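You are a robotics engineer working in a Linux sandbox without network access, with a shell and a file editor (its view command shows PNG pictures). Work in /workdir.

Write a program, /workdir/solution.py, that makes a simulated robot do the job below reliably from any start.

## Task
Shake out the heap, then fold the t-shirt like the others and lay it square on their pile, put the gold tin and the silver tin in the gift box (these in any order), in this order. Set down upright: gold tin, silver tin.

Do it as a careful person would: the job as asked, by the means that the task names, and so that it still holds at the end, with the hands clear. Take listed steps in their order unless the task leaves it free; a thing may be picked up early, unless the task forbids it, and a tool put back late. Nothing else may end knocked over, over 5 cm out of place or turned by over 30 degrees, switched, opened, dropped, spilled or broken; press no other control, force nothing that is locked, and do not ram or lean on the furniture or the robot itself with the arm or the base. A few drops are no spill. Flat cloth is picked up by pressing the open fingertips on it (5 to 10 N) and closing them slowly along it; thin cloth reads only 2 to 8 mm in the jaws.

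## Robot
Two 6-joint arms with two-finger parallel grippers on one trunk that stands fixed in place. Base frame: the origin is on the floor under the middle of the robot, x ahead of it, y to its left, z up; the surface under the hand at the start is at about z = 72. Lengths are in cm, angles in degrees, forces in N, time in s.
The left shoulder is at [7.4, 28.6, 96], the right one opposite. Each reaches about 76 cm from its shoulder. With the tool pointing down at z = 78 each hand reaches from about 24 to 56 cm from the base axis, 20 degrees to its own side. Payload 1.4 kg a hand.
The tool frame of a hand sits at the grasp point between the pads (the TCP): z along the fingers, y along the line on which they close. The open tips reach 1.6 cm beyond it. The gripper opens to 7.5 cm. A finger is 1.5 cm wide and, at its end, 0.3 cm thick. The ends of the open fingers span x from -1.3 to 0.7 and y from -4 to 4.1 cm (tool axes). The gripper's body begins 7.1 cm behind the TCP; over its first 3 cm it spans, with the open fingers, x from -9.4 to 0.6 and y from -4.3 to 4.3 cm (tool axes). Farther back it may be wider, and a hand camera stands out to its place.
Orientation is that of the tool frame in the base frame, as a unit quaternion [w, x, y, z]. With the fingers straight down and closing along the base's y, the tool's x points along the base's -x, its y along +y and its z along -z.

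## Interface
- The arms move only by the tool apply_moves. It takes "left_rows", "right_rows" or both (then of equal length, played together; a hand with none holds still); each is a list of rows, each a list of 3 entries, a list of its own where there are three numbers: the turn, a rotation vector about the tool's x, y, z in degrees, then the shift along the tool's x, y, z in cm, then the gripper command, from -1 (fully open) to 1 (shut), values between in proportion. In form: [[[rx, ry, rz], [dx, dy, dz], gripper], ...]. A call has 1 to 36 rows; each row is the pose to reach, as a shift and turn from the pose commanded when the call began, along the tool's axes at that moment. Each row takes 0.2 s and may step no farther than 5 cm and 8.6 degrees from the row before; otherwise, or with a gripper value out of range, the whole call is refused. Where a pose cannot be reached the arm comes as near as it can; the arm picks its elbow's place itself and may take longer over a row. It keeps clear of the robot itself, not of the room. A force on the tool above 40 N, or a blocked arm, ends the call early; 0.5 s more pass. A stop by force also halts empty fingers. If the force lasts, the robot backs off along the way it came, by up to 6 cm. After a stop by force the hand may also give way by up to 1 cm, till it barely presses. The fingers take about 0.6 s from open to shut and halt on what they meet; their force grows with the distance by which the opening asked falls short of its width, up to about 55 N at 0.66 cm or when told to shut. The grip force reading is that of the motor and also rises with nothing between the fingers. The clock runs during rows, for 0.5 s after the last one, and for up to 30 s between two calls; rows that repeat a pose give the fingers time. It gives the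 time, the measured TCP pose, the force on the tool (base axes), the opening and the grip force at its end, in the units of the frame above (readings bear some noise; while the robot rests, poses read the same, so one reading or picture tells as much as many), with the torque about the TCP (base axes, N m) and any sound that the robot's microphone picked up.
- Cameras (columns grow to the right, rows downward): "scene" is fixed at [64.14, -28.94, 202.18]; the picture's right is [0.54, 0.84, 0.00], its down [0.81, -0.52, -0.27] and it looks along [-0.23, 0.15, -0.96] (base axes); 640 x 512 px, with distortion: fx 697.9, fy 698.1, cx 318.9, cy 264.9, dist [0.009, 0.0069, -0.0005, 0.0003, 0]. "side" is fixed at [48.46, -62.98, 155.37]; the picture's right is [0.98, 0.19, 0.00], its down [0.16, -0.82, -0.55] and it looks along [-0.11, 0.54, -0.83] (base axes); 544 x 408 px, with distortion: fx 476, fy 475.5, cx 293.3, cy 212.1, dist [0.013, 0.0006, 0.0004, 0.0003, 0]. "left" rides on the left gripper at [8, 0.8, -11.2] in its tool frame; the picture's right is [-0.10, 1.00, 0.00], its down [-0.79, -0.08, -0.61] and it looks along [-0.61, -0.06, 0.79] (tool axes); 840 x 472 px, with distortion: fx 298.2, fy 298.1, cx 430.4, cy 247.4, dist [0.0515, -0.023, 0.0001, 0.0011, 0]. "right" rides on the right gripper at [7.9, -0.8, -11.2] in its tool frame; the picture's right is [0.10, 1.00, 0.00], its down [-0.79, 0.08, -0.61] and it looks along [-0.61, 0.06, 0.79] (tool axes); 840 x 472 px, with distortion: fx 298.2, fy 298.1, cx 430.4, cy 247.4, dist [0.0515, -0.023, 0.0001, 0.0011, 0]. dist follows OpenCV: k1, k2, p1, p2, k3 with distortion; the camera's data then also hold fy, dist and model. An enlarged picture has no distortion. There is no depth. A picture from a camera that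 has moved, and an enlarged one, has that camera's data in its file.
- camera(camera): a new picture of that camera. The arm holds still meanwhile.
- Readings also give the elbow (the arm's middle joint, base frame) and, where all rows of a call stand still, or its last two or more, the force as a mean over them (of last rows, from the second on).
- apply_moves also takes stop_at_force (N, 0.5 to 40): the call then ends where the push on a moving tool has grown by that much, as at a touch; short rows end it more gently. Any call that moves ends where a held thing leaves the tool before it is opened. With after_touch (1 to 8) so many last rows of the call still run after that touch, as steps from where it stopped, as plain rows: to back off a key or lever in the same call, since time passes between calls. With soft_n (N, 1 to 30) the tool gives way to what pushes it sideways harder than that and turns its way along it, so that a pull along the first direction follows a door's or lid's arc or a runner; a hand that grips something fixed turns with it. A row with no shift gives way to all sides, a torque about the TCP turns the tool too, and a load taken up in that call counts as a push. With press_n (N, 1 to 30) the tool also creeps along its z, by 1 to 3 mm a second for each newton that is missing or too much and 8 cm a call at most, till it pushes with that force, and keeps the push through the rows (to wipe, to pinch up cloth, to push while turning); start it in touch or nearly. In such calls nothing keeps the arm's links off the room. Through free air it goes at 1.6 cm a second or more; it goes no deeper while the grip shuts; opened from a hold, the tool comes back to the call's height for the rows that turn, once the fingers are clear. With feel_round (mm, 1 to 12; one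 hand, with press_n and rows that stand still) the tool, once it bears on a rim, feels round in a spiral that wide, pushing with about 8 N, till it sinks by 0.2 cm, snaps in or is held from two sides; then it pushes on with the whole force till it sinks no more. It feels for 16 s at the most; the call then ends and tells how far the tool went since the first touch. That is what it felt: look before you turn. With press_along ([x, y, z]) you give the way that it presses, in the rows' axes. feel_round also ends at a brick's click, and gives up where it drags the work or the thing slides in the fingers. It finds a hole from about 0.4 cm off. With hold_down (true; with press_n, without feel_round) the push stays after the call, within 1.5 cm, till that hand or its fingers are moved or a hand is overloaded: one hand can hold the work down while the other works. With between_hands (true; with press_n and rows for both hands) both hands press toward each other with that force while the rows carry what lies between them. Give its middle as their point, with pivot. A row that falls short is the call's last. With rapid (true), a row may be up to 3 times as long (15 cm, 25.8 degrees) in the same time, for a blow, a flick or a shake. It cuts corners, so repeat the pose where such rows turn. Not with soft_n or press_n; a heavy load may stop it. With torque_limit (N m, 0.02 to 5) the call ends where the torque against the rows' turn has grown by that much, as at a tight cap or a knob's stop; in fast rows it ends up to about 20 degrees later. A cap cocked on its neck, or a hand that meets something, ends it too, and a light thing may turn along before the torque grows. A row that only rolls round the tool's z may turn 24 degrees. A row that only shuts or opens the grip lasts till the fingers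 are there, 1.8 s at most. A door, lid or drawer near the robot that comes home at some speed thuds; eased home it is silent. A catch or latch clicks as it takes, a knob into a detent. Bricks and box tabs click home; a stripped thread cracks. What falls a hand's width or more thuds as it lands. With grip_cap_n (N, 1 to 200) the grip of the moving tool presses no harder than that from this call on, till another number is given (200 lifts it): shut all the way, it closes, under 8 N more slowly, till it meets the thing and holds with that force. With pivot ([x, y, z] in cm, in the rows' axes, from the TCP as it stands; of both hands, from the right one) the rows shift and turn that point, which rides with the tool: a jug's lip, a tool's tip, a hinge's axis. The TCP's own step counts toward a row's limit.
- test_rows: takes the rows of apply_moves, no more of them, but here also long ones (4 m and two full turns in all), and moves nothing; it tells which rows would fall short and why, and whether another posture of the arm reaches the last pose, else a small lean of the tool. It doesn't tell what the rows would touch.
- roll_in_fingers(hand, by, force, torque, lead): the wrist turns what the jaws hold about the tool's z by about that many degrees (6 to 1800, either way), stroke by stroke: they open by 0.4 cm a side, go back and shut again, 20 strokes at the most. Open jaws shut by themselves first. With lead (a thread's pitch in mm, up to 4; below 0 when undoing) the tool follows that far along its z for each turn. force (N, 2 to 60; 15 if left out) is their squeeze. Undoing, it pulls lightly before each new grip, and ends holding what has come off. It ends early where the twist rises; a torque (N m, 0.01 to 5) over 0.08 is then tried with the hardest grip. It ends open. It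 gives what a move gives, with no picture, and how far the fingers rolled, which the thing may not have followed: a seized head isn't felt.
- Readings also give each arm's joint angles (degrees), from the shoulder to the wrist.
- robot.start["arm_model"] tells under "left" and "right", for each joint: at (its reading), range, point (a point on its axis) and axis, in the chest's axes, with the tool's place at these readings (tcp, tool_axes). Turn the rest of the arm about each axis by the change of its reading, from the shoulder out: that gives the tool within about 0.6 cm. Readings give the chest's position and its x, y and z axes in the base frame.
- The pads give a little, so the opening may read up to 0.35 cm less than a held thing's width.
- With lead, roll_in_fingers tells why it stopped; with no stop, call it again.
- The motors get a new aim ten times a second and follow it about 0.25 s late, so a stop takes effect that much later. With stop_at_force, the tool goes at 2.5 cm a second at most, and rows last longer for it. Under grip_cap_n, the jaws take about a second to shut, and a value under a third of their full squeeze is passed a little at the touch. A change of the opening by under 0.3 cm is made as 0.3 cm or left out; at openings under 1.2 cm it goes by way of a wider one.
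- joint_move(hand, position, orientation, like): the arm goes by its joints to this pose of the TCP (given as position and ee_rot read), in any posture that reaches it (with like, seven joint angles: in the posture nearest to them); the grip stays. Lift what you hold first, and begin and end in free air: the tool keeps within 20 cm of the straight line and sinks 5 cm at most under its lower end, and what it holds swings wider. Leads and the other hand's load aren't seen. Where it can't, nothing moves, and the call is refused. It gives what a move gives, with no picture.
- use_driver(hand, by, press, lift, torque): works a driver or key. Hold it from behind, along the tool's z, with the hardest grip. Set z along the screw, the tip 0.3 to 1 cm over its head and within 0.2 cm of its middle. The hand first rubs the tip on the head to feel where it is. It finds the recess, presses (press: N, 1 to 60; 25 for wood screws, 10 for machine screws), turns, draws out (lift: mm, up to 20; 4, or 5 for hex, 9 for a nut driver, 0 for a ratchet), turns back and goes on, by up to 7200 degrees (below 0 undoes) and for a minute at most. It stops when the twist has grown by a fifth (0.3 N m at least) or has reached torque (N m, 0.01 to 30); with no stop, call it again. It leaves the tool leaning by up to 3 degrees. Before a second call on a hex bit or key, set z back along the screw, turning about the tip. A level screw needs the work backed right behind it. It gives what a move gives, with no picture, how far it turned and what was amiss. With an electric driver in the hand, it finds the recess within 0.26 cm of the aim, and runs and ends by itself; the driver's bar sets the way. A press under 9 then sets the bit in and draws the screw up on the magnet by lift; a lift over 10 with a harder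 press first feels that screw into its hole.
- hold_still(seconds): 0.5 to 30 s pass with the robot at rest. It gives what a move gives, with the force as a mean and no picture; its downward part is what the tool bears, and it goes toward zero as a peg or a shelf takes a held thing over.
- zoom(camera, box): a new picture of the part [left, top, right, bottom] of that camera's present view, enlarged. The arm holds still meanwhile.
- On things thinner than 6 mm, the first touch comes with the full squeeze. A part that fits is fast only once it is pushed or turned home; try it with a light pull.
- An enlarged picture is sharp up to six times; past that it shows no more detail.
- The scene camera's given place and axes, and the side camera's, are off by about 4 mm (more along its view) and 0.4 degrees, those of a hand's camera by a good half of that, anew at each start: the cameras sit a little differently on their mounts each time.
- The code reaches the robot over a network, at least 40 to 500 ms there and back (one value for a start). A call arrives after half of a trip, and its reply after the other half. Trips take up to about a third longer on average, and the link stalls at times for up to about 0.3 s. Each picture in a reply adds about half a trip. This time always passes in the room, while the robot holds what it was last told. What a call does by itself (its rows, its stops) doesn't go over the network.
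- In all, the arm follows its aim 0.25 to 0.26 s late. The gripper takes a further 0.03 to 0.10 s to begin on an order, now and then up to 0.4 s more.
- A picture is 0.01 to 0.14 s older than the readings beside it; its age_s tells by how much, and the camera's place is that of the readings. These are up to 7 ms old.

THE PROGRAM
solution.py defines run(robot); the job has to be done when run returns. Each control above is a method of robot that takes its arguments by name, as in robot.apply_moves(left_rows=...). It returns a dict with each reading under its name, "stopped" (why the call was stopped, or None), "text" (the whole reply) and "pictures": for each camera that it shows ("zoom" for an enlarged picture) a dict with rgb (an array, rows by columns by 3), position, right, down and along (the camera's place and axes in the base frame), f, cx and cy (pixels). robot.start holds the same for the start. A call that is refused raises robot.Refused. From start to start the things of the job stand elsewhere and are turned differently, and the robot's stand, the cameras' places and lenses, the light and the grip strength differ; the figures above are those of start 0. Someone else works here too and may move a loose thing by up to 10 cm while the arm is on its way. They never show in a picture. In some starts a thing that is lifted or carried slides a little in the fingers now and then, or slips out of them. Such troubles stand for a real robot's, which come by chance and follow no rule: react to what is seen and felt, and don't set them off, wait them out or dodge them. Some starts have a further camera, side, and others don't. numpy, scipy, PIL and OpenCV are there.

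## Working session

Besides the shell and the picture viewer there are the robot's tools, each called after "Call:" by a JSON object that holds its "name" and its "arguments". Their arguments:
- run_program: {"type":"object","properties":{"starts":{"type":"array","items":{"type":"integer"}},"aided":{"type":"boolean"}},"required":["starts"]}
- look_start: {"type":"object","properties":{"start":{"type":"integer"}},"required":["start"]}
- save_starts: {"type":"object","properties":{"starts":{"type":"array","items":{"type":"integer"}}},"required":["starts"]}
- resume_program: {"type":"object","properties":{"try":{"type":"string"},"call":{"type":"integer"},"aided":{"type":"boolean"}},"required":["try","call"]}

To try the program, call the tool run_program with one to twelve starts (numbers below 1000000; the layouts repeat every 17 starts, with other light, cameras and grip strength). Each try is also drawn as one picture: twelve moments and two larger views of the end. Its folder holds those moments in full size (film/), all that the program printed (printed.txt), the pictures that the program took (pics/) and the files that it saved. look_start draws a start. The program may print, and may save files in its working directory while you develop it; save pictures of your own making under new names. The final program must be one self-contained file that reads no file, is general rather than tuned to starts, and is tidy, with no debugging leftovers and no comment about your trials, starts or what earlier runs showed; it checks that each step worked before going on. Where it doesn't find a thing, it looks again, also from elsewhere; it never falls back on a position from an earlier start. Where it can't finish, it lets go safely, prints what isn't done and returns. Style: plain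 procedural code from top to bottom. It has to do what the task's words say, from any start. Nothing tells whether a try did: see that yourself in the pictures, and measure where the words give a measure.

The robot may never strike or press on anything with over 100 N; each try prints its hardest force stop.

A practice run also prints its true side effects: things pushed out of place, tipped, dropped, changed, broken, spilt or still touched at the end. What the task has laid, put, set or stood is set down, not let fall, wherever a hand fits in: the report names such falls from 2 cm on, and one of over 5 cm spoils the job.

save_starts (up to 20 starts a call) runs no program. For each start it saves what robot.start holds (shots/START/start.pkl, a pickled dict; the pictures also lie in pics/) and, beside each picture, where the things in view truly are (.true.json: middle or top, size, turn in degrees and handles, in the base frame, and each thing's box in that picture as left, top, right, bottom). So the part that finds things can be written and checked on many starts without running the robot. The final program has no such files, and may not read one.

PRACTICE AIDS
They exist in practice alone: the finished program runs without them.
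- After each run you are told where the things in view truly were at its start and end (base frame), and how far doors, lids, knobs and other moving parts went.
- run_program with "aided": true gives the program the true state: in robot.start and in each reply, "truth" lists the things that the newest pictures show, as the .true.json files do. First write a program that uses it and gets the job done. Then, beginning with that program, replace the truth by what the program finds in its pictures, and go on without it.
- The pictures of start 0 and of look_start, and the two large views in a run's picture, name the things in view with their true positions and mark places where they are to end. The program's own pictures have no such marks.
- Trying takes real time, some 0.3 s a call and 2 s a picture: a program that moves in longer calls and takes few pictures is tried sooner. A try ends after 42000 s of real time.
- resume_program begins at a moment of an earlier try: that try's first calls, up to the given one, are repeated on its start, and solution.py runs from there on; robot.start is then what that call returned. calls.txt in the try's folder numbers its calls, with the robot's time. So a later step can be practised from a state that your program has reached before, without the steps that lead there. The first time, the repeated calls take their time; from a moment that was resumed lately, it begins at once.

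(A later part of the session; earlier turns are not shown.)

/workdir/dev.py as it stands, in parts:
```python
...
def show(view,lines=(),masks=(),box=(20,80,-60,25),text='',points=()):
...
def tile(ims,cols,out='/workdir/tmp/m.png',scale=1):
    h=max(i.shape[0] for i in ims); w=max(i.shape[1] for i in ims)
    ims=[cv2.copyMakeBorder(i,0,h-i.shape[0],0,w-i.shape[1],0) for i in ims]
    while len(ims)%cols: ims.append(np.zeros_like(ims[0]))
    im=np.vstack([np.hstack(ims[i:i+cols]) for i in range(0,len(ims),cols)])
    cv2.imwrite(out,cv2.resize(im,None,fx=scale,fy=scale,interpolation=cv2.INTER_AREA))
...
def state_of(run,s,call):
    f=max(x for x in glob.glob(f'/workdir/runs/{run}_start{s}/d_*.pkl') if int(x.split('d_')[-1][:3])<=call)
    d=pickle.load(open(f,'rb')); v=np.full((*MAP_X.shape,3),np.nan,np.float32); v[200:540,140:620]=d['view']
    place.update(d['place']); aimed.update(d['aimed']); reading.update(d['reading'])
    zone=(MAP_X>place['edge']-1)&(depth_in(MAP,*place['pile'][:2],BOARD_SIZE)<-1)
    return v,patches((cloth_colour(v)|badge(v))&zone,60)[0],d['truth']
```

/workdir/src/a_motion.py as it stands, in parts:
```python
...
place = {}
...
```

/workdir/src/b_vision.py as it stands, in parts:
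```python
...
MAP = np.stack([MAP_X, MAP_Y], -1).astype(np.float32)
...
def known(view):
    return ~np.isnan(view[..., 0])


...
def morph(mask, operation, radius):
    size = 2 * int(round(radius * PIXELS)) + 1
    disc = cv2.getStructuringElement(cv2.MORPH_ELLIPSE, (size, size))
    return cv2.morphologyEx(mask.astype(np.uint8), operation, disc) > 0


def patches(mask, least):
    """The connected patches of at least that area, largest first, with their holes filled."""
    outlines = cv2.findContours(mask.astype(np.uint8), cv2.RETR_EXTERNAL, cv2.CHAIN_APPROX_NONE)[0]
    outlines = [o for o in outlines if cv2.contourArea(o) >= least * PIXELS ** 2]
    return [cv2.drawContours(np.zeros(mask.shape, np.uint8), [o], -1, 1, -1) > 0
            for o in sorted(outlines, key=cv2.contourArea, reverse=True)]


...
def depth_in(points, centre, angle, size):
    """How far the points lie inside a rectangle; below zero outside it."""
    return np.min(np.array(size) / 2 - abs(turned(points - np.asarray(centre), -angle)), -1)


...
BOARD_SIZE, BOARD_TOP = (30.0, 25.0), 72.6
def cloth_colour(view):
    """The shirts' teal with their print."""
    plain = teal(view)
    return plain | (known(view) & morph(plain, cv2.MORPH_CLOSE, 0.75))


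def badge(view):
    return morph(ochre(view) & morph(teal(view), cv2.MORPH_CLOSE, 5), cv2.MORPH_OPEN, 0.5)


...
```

```bash
cd /workdir; cat dev.py dry.py last.sh lg.sh ev.sh dv.py zm.py; cat tmp/pr.py; ls runs | tail -30
```

```text
import os,json,glob,sys,pickle
import numpy as np, cv2
from PIL import Image
for _f in sorted(glob.glob('/workdir/src/[a-e]_*.py')): exec(open(_f).read())
def log(*a): LOGS.append(a)
LOGS=[]
def dump(*a,**k): pass
def load(f):
    p=json.load(open(f[:-4]+'.json')); p['rgb']=np.array(Image.open(f).convert('RGB')); p['colour']=balanced(p['rgb']); return p
def truth(n,cam='*'):
    t=sum([(lambda j: j if isinstance(j,list) else j['things'])(json.load(open(f))) for f in glob.glob(f'/workdir/shots/{n}/pics/000_{cam}.true.json')],[])
    return {x['name']:x for x in t if 'centre' in x}
SHOTS=sorted(int(d) for d in os.listdir('/workdir/shots'))
def fine(p,z,box,k=12):
    X_,Y_=np.meshgrid(np.arange(box[1],box[0],-1/k),np.arange(box[3],box[2],-1/k),indexing='ij')
    px=project(p,np.dstack([X_,Y_,np.full_like(X_,z)]))
    im=cv2.remap(p['rgb'],np.nan_to_num(px,nan=-99).astype(np.float32),None,cv2.INTER_CUBIC)[:,:,::-1].copy()
    for x in range(int(np.ceil(box[0]/5))*5,box[1],5):
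        r=int((box[1]-x)*k); im[min(r,len(im)-1),::4]=(0,0,255); cv2.putText(im,str(x),(0,r),0,0.4,(0,0,255))
    for y in range(int(np.ceil(box[2]/5))*5,box[3],5):
        c=min(int((box[3]-y)*k),im.shape[1]-1); im[::4,c]=(0,0,255); cv2.putText(im,str(y),(c,10),0,0.4,(0,0,255))
    return im
def corners_of(c,a,size): return turned(np.array([(1,1),(1,-1),(-1,-1),(-1,1)])*np.array(size)/2,a)+c
def show(view,lines=(),masks=(),box=(20,80,-60,25),text='',points=()):
    im=np.clip(np.nan_to_num(view)*215,0,255).astype(np.uint8)[:,:,::-1].copy()
    px=lambda p:(int((p[1]+110)*PIXELS),int((p[0]+40)*PIXELS))
    for m,c in zip(masks,((0,255,255),(255,0,255),(0,128,255))):
        cv2.drawContours(im,cv2.findContours(m.astype(np.uint8),cv2.RETR_LIST,cv2.CHAIN_APPROX_NONE)[0],-1,c,1)
    for P in lines: cv2.polylines(im,[np.array([px(p) for p in P])],True,(0,0,255),1)
    for p in points:
        if p is not None: cv2.circle(im,px(p),3,(0,0,255),-1)
    a,b=px((box[0],box[2])),px((box[1],box[3]))
    im=im[a[1]:b[1],a[0]:b[0]][::-1,::-1].copy()
    cv2.putText(im,text,(2,12),0,0.42,(255,0,0),1); return im
def tile(ims,cols,out='/workdir/tmp/m.png',scale=1):
    h=max(i.shape[0] for i in ims); w=max(i.shape[1] for i in ims)
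    ims=[cv2.copyMakeBorder(i,0,h-i.shape[0],0,w-i.shape[1],0) for i in ims]
    while len(ims)%cols: ims.append(np.zeros_like(ims[0]))
    im=np.vstack([np.hstack(ims[i:i+cols]) for i in range(0,len(ims),cols)])
    cv2.imwrite(out,cv2.resize(im,None,fx=scale,fy=scale,interpolation=cv2.INTER_AREA))
exec(open('/workdir/coll.py').read())
def load_hand(f,hand='right',opening=7.5):
    """a hand picture with the gripper blanked (pose rebuilt from the camera's)"""
    p=load(f); s=SIDE[hand]
    C=np.array([[-0.10*s,1,0],[-0.79,-0.08*s,-0.61],[-0.61,-0.06*s,0.79]]).T
    W=np.array([p['right'],p['down'],p['along']]).T
    R=Rotation.from_matrix(W@np.linalg.inv(C)); q=R.as_quat()
    reading[hand+'_ee_rot']=[q[3],*q[:3]]; reading[hand+'_position']=(np.array(p['position'])-R.apply([8,0.8*s,-11.2])).tolist(); reading[hand+'_grip_width']=opening
    blank_gripper(p,hand); take_measured_pose(hand); return p
def pic_of(run,s,call):
    """the file of the picture taken at my log index"""
    import re
    cams=[int(l.split()[0]) for l in open(f'/workdir/runs/{run}_start{s}/log.txt') if re.match(r'\d+ \S* ?(scene|side|left|right)( |$)',l)]
    fs=[f for f in sorted(glob.glob(f'/workdir/runs/{run}_start{s}/pics/*.png')) if '/000_' not in f]
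    return fs[cams.index(call)]
def state_of(run,s,call):
    f=max(x for x in glob.glob(f'/workdir/runs/{run}_start{s}/d_*.pkl') if int(x.split('d_')[-1][:3])<=call)
    d=pickle.load(open(f,'rb')); v=np.full((*MAP_X.shape,3),np.nan,np.float32); v[200:540,140:620]=d['view']
    place.update(d['place']); aimed.update(d['aimed']); reading.update(d['reading'])
    zone=(MAP_X>place['edge']-1)&(depth_in(MAP,*place['pile'][:2],BOARD_SIZE)<-1)
    return v,patches((cloth_colour(v)|badge(v))&zone,60)[0],d['truth']
"""kinematic dry run of the cloth stages with made-up pictures"""
exec(open('/workdir/dev.py').read())
def which(p): return None
class Fake:
    t=0
    def apply_moves(s,rapid=False,**k):
        import sys
        f=sys._getframe(1); names=[]
        while f:
            if f.f_code.co_name not in('play','move','go','carry'): names.append('%s:%d'%(f.f_code.co_name,f.f_lineno))
            f=f.f_back
        s.name=names[0]; r={'stopped':None,'text':''}
        for h in HANDS:
            a=(np.zeros(3),Rotation.identity()); m=3 if rapid else 1
            for rv,d,g in k.get(h+'_rows',[]):
                b=(np.array(d),Rotation.from_rotvec(rv,degrees=True))
                assert np.linalg.norm(b[0]-a[0])<=5*m and np.degrees((a[1].inv()*b[1]).magnitude())<=8.6*m,(names,h)
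                a=b
            q=Rotation.from_matrix(rotation(aimed[h])).as_quat()
            r[h+'_position']=aimed[h][:3].tolist(); r[h+'_ee_rot']=[q[3],*q[:3]]; r[h+'_grip_width']=max(.3,aimed[h][6]); r[h+'_ft_force']=[0,0,0]
        s.t+=.2*len(next(v for n,v in k.items() if n.endswith('rows')))+.8
        return r
_play=play
def play(robot,rows,**o):
    n=len(next(iter(rows.values()))); full={h:rows.get(h,[aimed[h].copy()]*n) for h in HANDS}
    ok=_play(robot,rows,**o)
    c=[clearance(l,r) for l,r in zip(full['left'],full['right'])]; k=int(np.argmin(c))
    if c[k]<4: print(robot.name,'CLEAR %.1f'%c[k],full['left'][k].round(),full['right'][k].round())
    for h in rows:
        m=[joint_margin(h,p) for p in rows[h]]; k=int(np.argmin(m))
        if m[k]<1.5: print(robot.name,'REACH',h,'%.1f'%m[k],rows[h][k].round())
    return ok
HALF=[(0,0.9),(3.3,0.7),(5.1,0),(6,1.2),(14,4.6),(26,11.6),(21,20.9),(17.3,20.5),(17.3,24)]
def synth(collar,a,half=HALF,mark=True):
    P=np.array(half+[(-u,v) for u,v in half[::-1]]); P=turned(P[:,::-1],a)+collar
    m=cv2.fillPoly(np.zeros(MAP_X.shape,np.uint8),[np.int32((P-MAP[0,0])*PIXELS)[:,::-1]],1)>0
    v=np.where(m[...,None],(.15,.45,.45),1.).astype(np.float32)
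    if mark: v[depth_in(MAP,collar+20*unit(a),a+45,(6,6))>0]=(.9,.7,.35)
    return v,m
queue=[]
def see_shirt(robot): return queue.pop(0)
def measure_misfit(*a,**k): return np.zeros(2)
def snap(*a): pass
def reset(edge,middle):
    R=Fake(); place.update(edge=edge,middle=middle)
    for h in HANDS: aimed[h]=parked(h,7.5)
    reading.update(R.apply_moves(left_rows=[]))
    return R
if __name__=='__main__':
  for edge,m in((33.7,-17),(18.7,-10),(28.5,-13)):
    print('---',edge,m); R=reset(edge,m)
    box=lambda c,a,s:(lambda k:(np.where(k[...,None],(.15,.45,.45),1.),k))(depth_in(MAP,c,a,s)>0)
    queue[:]=[box((48,-38),0,(15,15)),box((44,m-3),0,(6,60))]
    take_heap(R); take_far_corners(R); queue[:]=[0]; spread(R,pull_taut(R),np.clip(edge+35,61,67),41)
    near=max(edge+7,31); carry(R,abreast((near-1,m),80,52),abreast((near,m),76,51))
    let_go(R,*HANDS); pinch(R,None,{h:on_table(h,np.array([57,m+15.5*SIDE[h]])) for h in HANDS})
    queue[:]=[0,box((46,m+7),-20,(27,24)),box((46,m+2),0,(24,24)),0]; up=lambda:carry(R,lifted(8,*HANDS),abreast((48,m),123,32.6)); up(); spread(R,32.6,61,49); swap_hands(R); up(); spread(R,32.6,61,49)
    open_out=lambda r:np.array([62,m])
    queue[:]=[synth(np.array([62,m]),180,mark=False),synth(np.array([60.5,m+5])-24*unit(20),20)]
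    fold_on_table(R); print('t',R.t)
  print(LOGS[-4:])
  for edge,m,pile in((33.7,-17,(56.3,-74.2,13)),(18.7,-10,(38.8,-77.5,-20)),(28.5,-17,(46,-82,0)),(23,-10,(46,-60,-21))):
    print('--- pile',edge,m); R=reset(edge,m); place['pile']=home=(np.array(pile[:2]),pile[2])
    find_board=lambda p,b,l=1:(l and print('  board',np.round(b[0]),round(b[1])),b)[1]; find_pile=lambda *a:None
    slide_board(R,(np.array([44,m-22]),-65),3); park(R,'right')
    queue[:]=[box((max(edge+16,44),m+10),20,(22,24))]
    lay_on_pile(R); slide_board(R,home,2); print('t',R.t)
#!/bin/bash
cd /workdir; date; d=$(ls -dt runs/* | head -1); echo $d; grep "${1:-pinch.*w0}\|^[a-zA-Z]\|TEXT .*row" $d/log.txt | sed -E 's/<[a-z_<>]+//; s/ t=[0-9]+\/[0-9]+//' | cut -c1-170; python3 zm.py ${d#runs/} 4 400 2>/dev/null
#!/bin/bash
# lg.sh RUN START [from] [to]
awk -v a=${3:-0} -v b=${4:-9999} '/^[0-9]+ /{n=$1} n>=a&&n<=b' runs/$1_start$2/log.txt | sed -E 's/ scene \[\[.*/ scene/; s/<[a-z_<>]+//; s/ t=[0-9]+\/[0-9]+//; s/ (left|right) hand out of reach, approached as far as the arm can: row [0-9]+//; s/\|? ?stops so far.*N//' | grep -v "^    TEXT *$" | cut -c1-${W:-170}
#!/bin/bash
# ev.sh RUN starts... : one line of events per start
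r=$1; shift
for s in "$@"; do echo -n "== $s: "; awk '/^[0-9]+ /{n=$1} /^(strip|LAID|collar|TROUBLE|swap|HALF|side line|packet|pile |CHECK)/{print n, $0}' runs/${r}_start$s/log.txt | tr -d "',[]" | sed -E 's/([0-9])\.[0-9]+/\1/g; s/held //; s/tip //; s/strip/st/; s/LAID/L/; s/TROUBLE/!!/; s/the //g' | cut -c1-70 | paste -sd'|' | cut -c1-${W:-900}; done
"""dv.py RUN cols scale start:call ... [box] -> montage of dumps"""
import sys,glob,cv2,numpy as np
run,cols,sc=sys.argv[1],int(sys.argv[2]),float(sys.argv[3]); box=(22,72,-48,22); ims=[]
for a in sys.argv[4:]:
    if a.startswith('box'): box=eval(a[3:]); continue
    s,cs=a.split(':')
    for c in cs.split(','):
        fs=sorted(glob.glob(f'runs/{run}_start{s}/v_*_shirt.png')+glob.glob(f'runs/{run}_start{s}/v_*_laid.png'))
        num=lambda f:int(f.split('v_')[1][:3])
        if '-' in c: lo,hi=map(int,c.split('-')); fs=[f for f in fs if lo<=num(f)<=hi]
        else: fs=[min(fs,key=lambda f:abs(num(f)-int(c)))]
        for f in fs:
            im=cv2.imread(f)[(95-box[1])*4:(95-box[0])*4,(45-box[3])*4:(45-box[2])*4]
            im=cv2.resize(im,None,fx=sc,fy=sc,interpolation=cv2.INTER_AREA if sc<1 else cv2.INTER_CUBIC)
            cv2.putText(im,f'{s}:{num(f)}',(2,12),0,0.45,(0,0,255),1); ims.append(im)
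while len(ims)%cols: ims.append(ims[0]*0)
cv2.imwrite('tmp/m.png',np.vstack([np.hstack(ims[i:i+cols]) for i in range(0,len(ims),cols)]))
"""zm.py RUNDIRGLOB cols size [filter] -> montage of zooms"""
import sys,glob,cv2,numpy as np,re
fs=sorted(glob.glob(f'runs/{sys.argv[1]}/z_*.png')); cols,S=int(sys.argv[2]),int(sys.argv[3])
if len(sys.argv)>4: fs=[f for f in fs if re.search(sys.argv[4],f)]
ims=[]
for f in fs:
    im=cv2.imread(f); k=S/max(im.shape[:2]); im=cv2.resize(im,None,fx=k,fy=k,interpolation=cv2.INTER_AREA)[:S,:S]
    im=(255*(im/255)**0.75).astype(np.uint8)
    im=im[:S*4//5]; im=cv2.copyMakeBorder(im,0,S*4//5-im.shape[0],0,S-im.shape[1],0); cv2.putText(im,f.split('start')[-1].replace('/z_',':')[:-4],(2,14),0,0.5,(0,0,255),1); ims.append(im)
while len(ims)%cols: ims.append(ims[0]*0)
cv2.imwrite('tmp/m.png',np.vstack([np.hstack(ims[i:i+cols]) for i in range(0,len(ims),cols)])); print(len(fs))
exec(open('/workdir/dev.py').read())
def lettering(view, shirt):
    inside = morph(shirt, cv2.MORPH_ERODE, 0.75) & known(view)
    mark = badge(view) & shirt
    shade = np.nan_to_num(view[..., 0])
    light = inside & ~morph(mark, cv2.MORPH_DILATE, 0.75) & (shade > np.median(shade[inside]) + 0.17)
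    found = patches(morph(light, cv2.MORPH_CLOSE, 1), 8)
    if not found or not mark.any(): return None
    points = MAP[found[0]]
    along = np.linalg.svd(points - points.mean(0), full_matrices=False)[2][0]
    rough = heading(points.mean(0) - MAP[mark].mean(0))
    upward = rough + wrap(heading(along) + 90 - rough, 180)
    local = turned(points, -upward)
    return turned((local.min(0) + local.max(0)) / 2, upward), upward, np.ptp(local, axis=0), MAP[mark].mean(0)
for run,s,c in (('038',1,108),('038',5,120),('038',6,105),('038',6,208),('038',3,116),('038',9,132),('038',11,134),('038',11,154),('038',2,160),('039',11,28),('039',11,53),('040',1,29),('042',1,30),('044',1,29),('044',1,54)):
    v,m,t=state_of(run,s,c); m=patches(morph(m,cv2.MORPH_CLOSE,.5),60)[0]; r=lettering(v,m)
    if r: print(run,s,c,'size',r[2].round(1),'up %.1f'%r[1],'neck',turned(np.array(t['neck'][:2])-r[0],-r[1]).round(1),'badge',turned(r[3]-r[0],-r[1]).round(1),'top %.1f foot %.1f'%(distance(end_of(m,r[0],r[1]),r[0]),distance(end_of(m,r[0],r[1]+180),r[0])),'skew %.1f'%wrap(straight_edge(m,r[1]+180)[1]-r[1]-180))
    else: print(run,s,c,None)
034_start9
035_start1
035_start11
035_start12
035_start2
035_start28
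035_start3
035_start5
035_start6
035_start8
035_start9
036_start12
037_start12
038_start1
038_start11
038_start12
038_start14
038_start2
038_start28
038_start3
038_start5
038_start6
038_start8
038_start9
039_start11
040_start1
041_start1
042_start1
043_start11
044_start1
```

```bash
cd /workdir && python3 zm.py 044_start1 4 400; grep -n "^rect\|^packet" runs/044_start1/log.txt runs/042_start1/log.txt; tail -5 runs/044_start1/printed.txt | cut -c1-600; ls runs/044_start1
```

```text
12
runs/044_start1/log.txt:33:rect [45.0, -10.0] [[48.1, -10.94], [25.37, 24.73], 1.64] badge [44.0, -1.7]
runs/044_start1/log.txt:35:packet [46.5, -11.0] -85.5 [40.5, 0.9]
runs/044_start1/log.txt:62:rect [45.0, -10.0] [[47.39, -9.48], [24.98, 25.44], 5.04] badge [42.8, -0.5]
runs/042_start1/log.txt:34:rect [45.0, -10.0] [[42.46, -10.76], [20.16, 25.54], 13.24] badge [43.5, -1.7]
calls.txt
d_002_shirt.pkl
d_029_shirt.pkl
d_030_shirt.pkl
d_054_shirt.pkl
film
film.png
log.txt
pics
printed.txt
solution.py
v_002_shirt.png
v_029_shirt.png
v_030_shirt.png
v_054_shirt.png
z_015_ahang_side.png
z_017_aturn_side.png
z_019_amid_side.png
z_022_adown_side.png
z_027_aend_scene.png
z_028_aend_side.png
z_041_bhang_side.png
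z_043_bturn_side.png
z_045_bmid_side.png
z_048_bdown_side.png
z_052_bend_scene.png
z_053_bend_side.png
```

View /workdir/tmp/m.png

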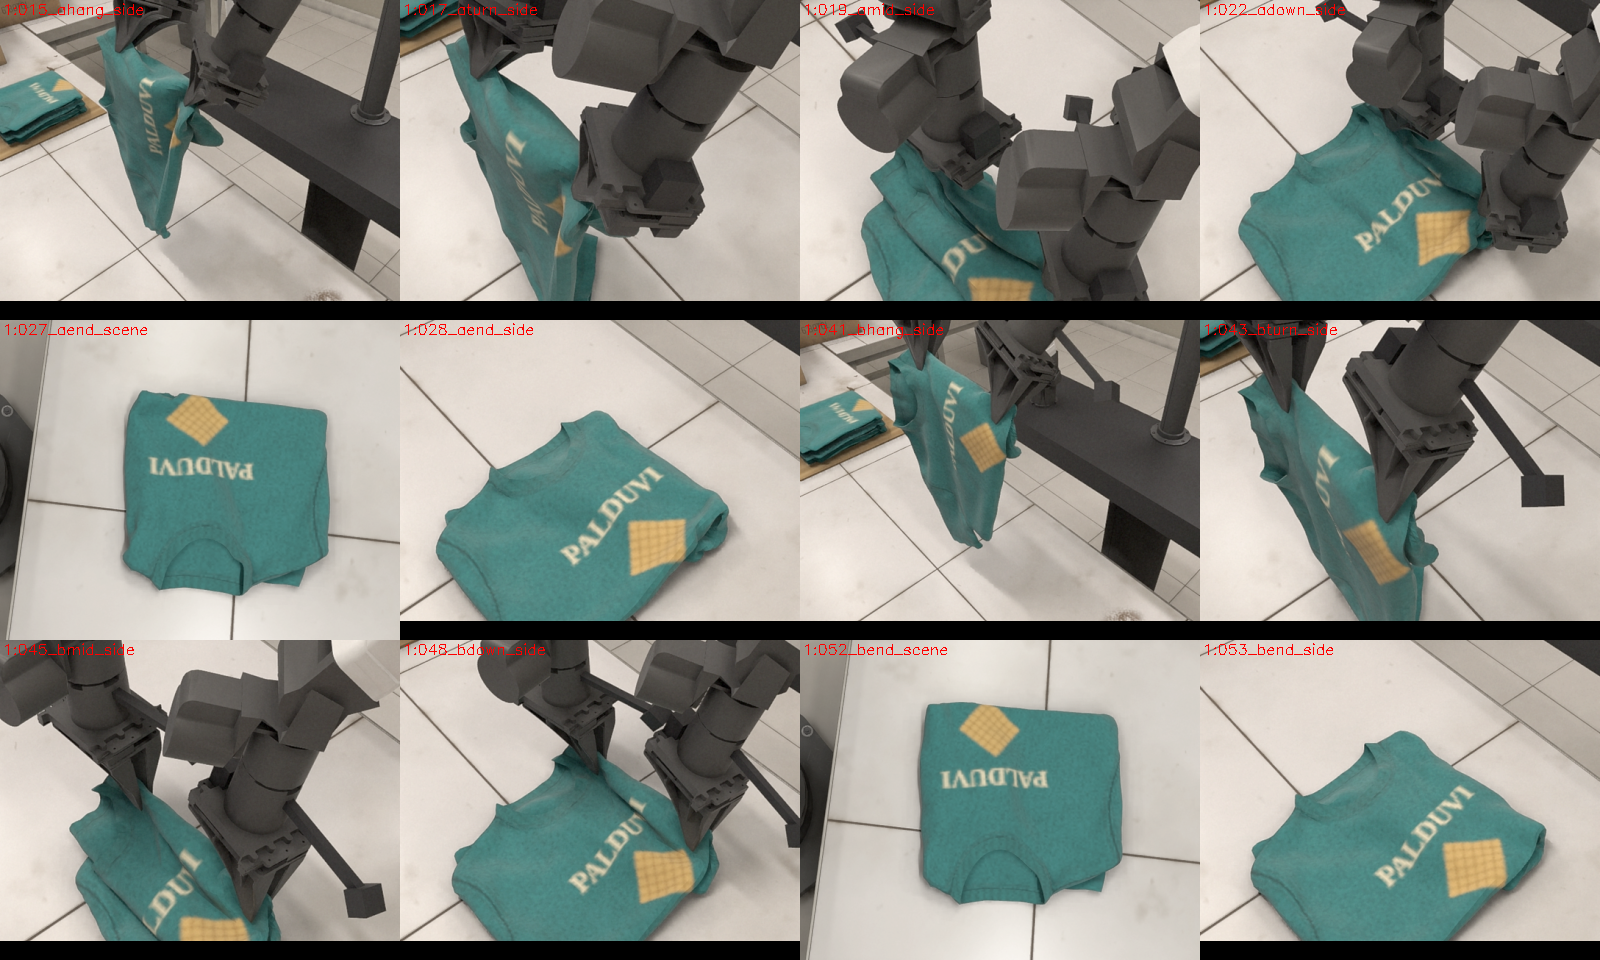

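```bash
cd /workdir && cat > tmp/pr.py <<'E'
exec(open('/workdir/dev.py').read())
ims=[]
for run,s,c in (('038',1,108),('038',5,120),('038',6,105),('038',6,208),('038',3,116),('038',9,132),('038',11,134),('038',11,154),('038',2,160),('042',1,30),('044',1,29),('044',1,54)):
    v,m,t=state_of(run,s,c)
    m=patches(morph(cloth_colour(v)|badge(v),cv2.MORPH_CLOSE,.5)&(depth_in(MAP,*place['pile'][:2],BOARD_SIZE)<-1),60)[0]
    inside=morph(m,cv2.MORPH_ERODE,.75)&known(v)&~morph(badge(v),cv2.MORPH_DILATE,.75)
    print(run,s,c,(badge(v)&m).sum()/16,np.percentile(v[...,0][inside],(5,50,90,97,99,99.7)).round(2))
    ims.append(show(v,masks=(m,badge(v)),box=(22,72,-42,22),text=f'{run} {s}:{c}'))
tile(ims,4,scale=1.3)
print(t)
E
python3 tmp/pr.py; cat coll.py
```

```text
038 1 108 28.375 [0.21 0.23 0.24 0.47 0.74 0.86]
038 5 120 23.25 [0.23 0.25 0.27 0.53 0.81 0.95]
038 6 105 18.625 [0.21 0.23 0.25 0.46 0.74 0.87]
038 6 208 11.1875 [0.2  0.23 0.25 0.47 0.73 0.86]
038 3 116 25.875 [0.19 0.23 0.24 0.47 0.76 0.89]
038 9 132 28.6875 [0.19 0.22 0.25 0.41 0.72 0.88]
038 11 134 28.8125 [0.19 0.22 0.24 0.38 0.71 0.88]
038 11 154 28.9375 [0.18 0.21 0.23 0.58 0.78 0.85]
038 2 160 24.6875 [0.14 0.23 0.25 0.43 0.75 0.88]
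042 1 30 30.125 [0.2  0.23 0.24 0.59 0.78 0.87]
044 1 29 25.625 [0.2  0.23 0.25 0.6  0.78 0.86]
044 1 54 26.375 [0.21 0.23 0.25 0.62 0.8  0.88]
{'name': 'teal promo t-shirt', 'centre': [45.9, -9.0, 73.2], 'corners': [[57.9, -20.1, 72.2], [58.5, 2.7, 72.1], [34.5, 0.8, 74.1], [36.9, -22.0, 73.3]], 'top_z': 75.5, 'own_corners': [[56.8, -20.0, 72.2], [44.9, -14.4, 73.3], [42.0, -13.6, 72.1], [50.0, -10.0, 72.1]], 'lies_open': 0.33, 'neck': [45.7, -22.6, 72.2]}
_Q=np.array([[-7.1,-4.1,-6.9,1.3],[10.1,4.1,-10.9,2.4],[-6,4.2,-2.9,1.7],[-2.3,-3.6,-9.7,1.1],[-6.1,1.8,-17.5,5.5],[0,0,-2,1.5],[8,-1,-11,2.5],[-5,0,-9,4.3]])
def _spheres(hand,pose):
    (swing,sh,el,wr,_,_),_=posture(hand,pose); a=unit(-SIDE[hand]*math.degrees(swing)); R=rotation(pose)
    j=np.cumsum([(2,96),UPPER_ARM*np.array([math.sin(sh),math.cos(sh)]),FOREARM*np.array([math.sin(sh+el-.24),math.cos(sh+el-.24)])],0)
    J=np.array([[*(np.array((6,30*SIDE[hand]))+a*r),z] for r,z in j]); p=pose[:3]
    pts=[J[1]+(J[2]-J[1])*t for t in (0,.25,.5,.75,1)]+[p-4.4*R[:,0]-16.6*R[:,2]]+[p+R@(x,SIDE[hand]*y,z) for x,y,z,_ in _Q]
    return np.array(pts),np.array([3.3]*4+[6.5,4.9]+list(_Q[:,3]))
def clearance(l,r):
    (a,ra),(b,rb)=_spheres('left',l),_spheres('right',r)
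    return (np.linalg.norm(a[:,None]-b,axis=2)-ra[:,None]-rb).min()
```

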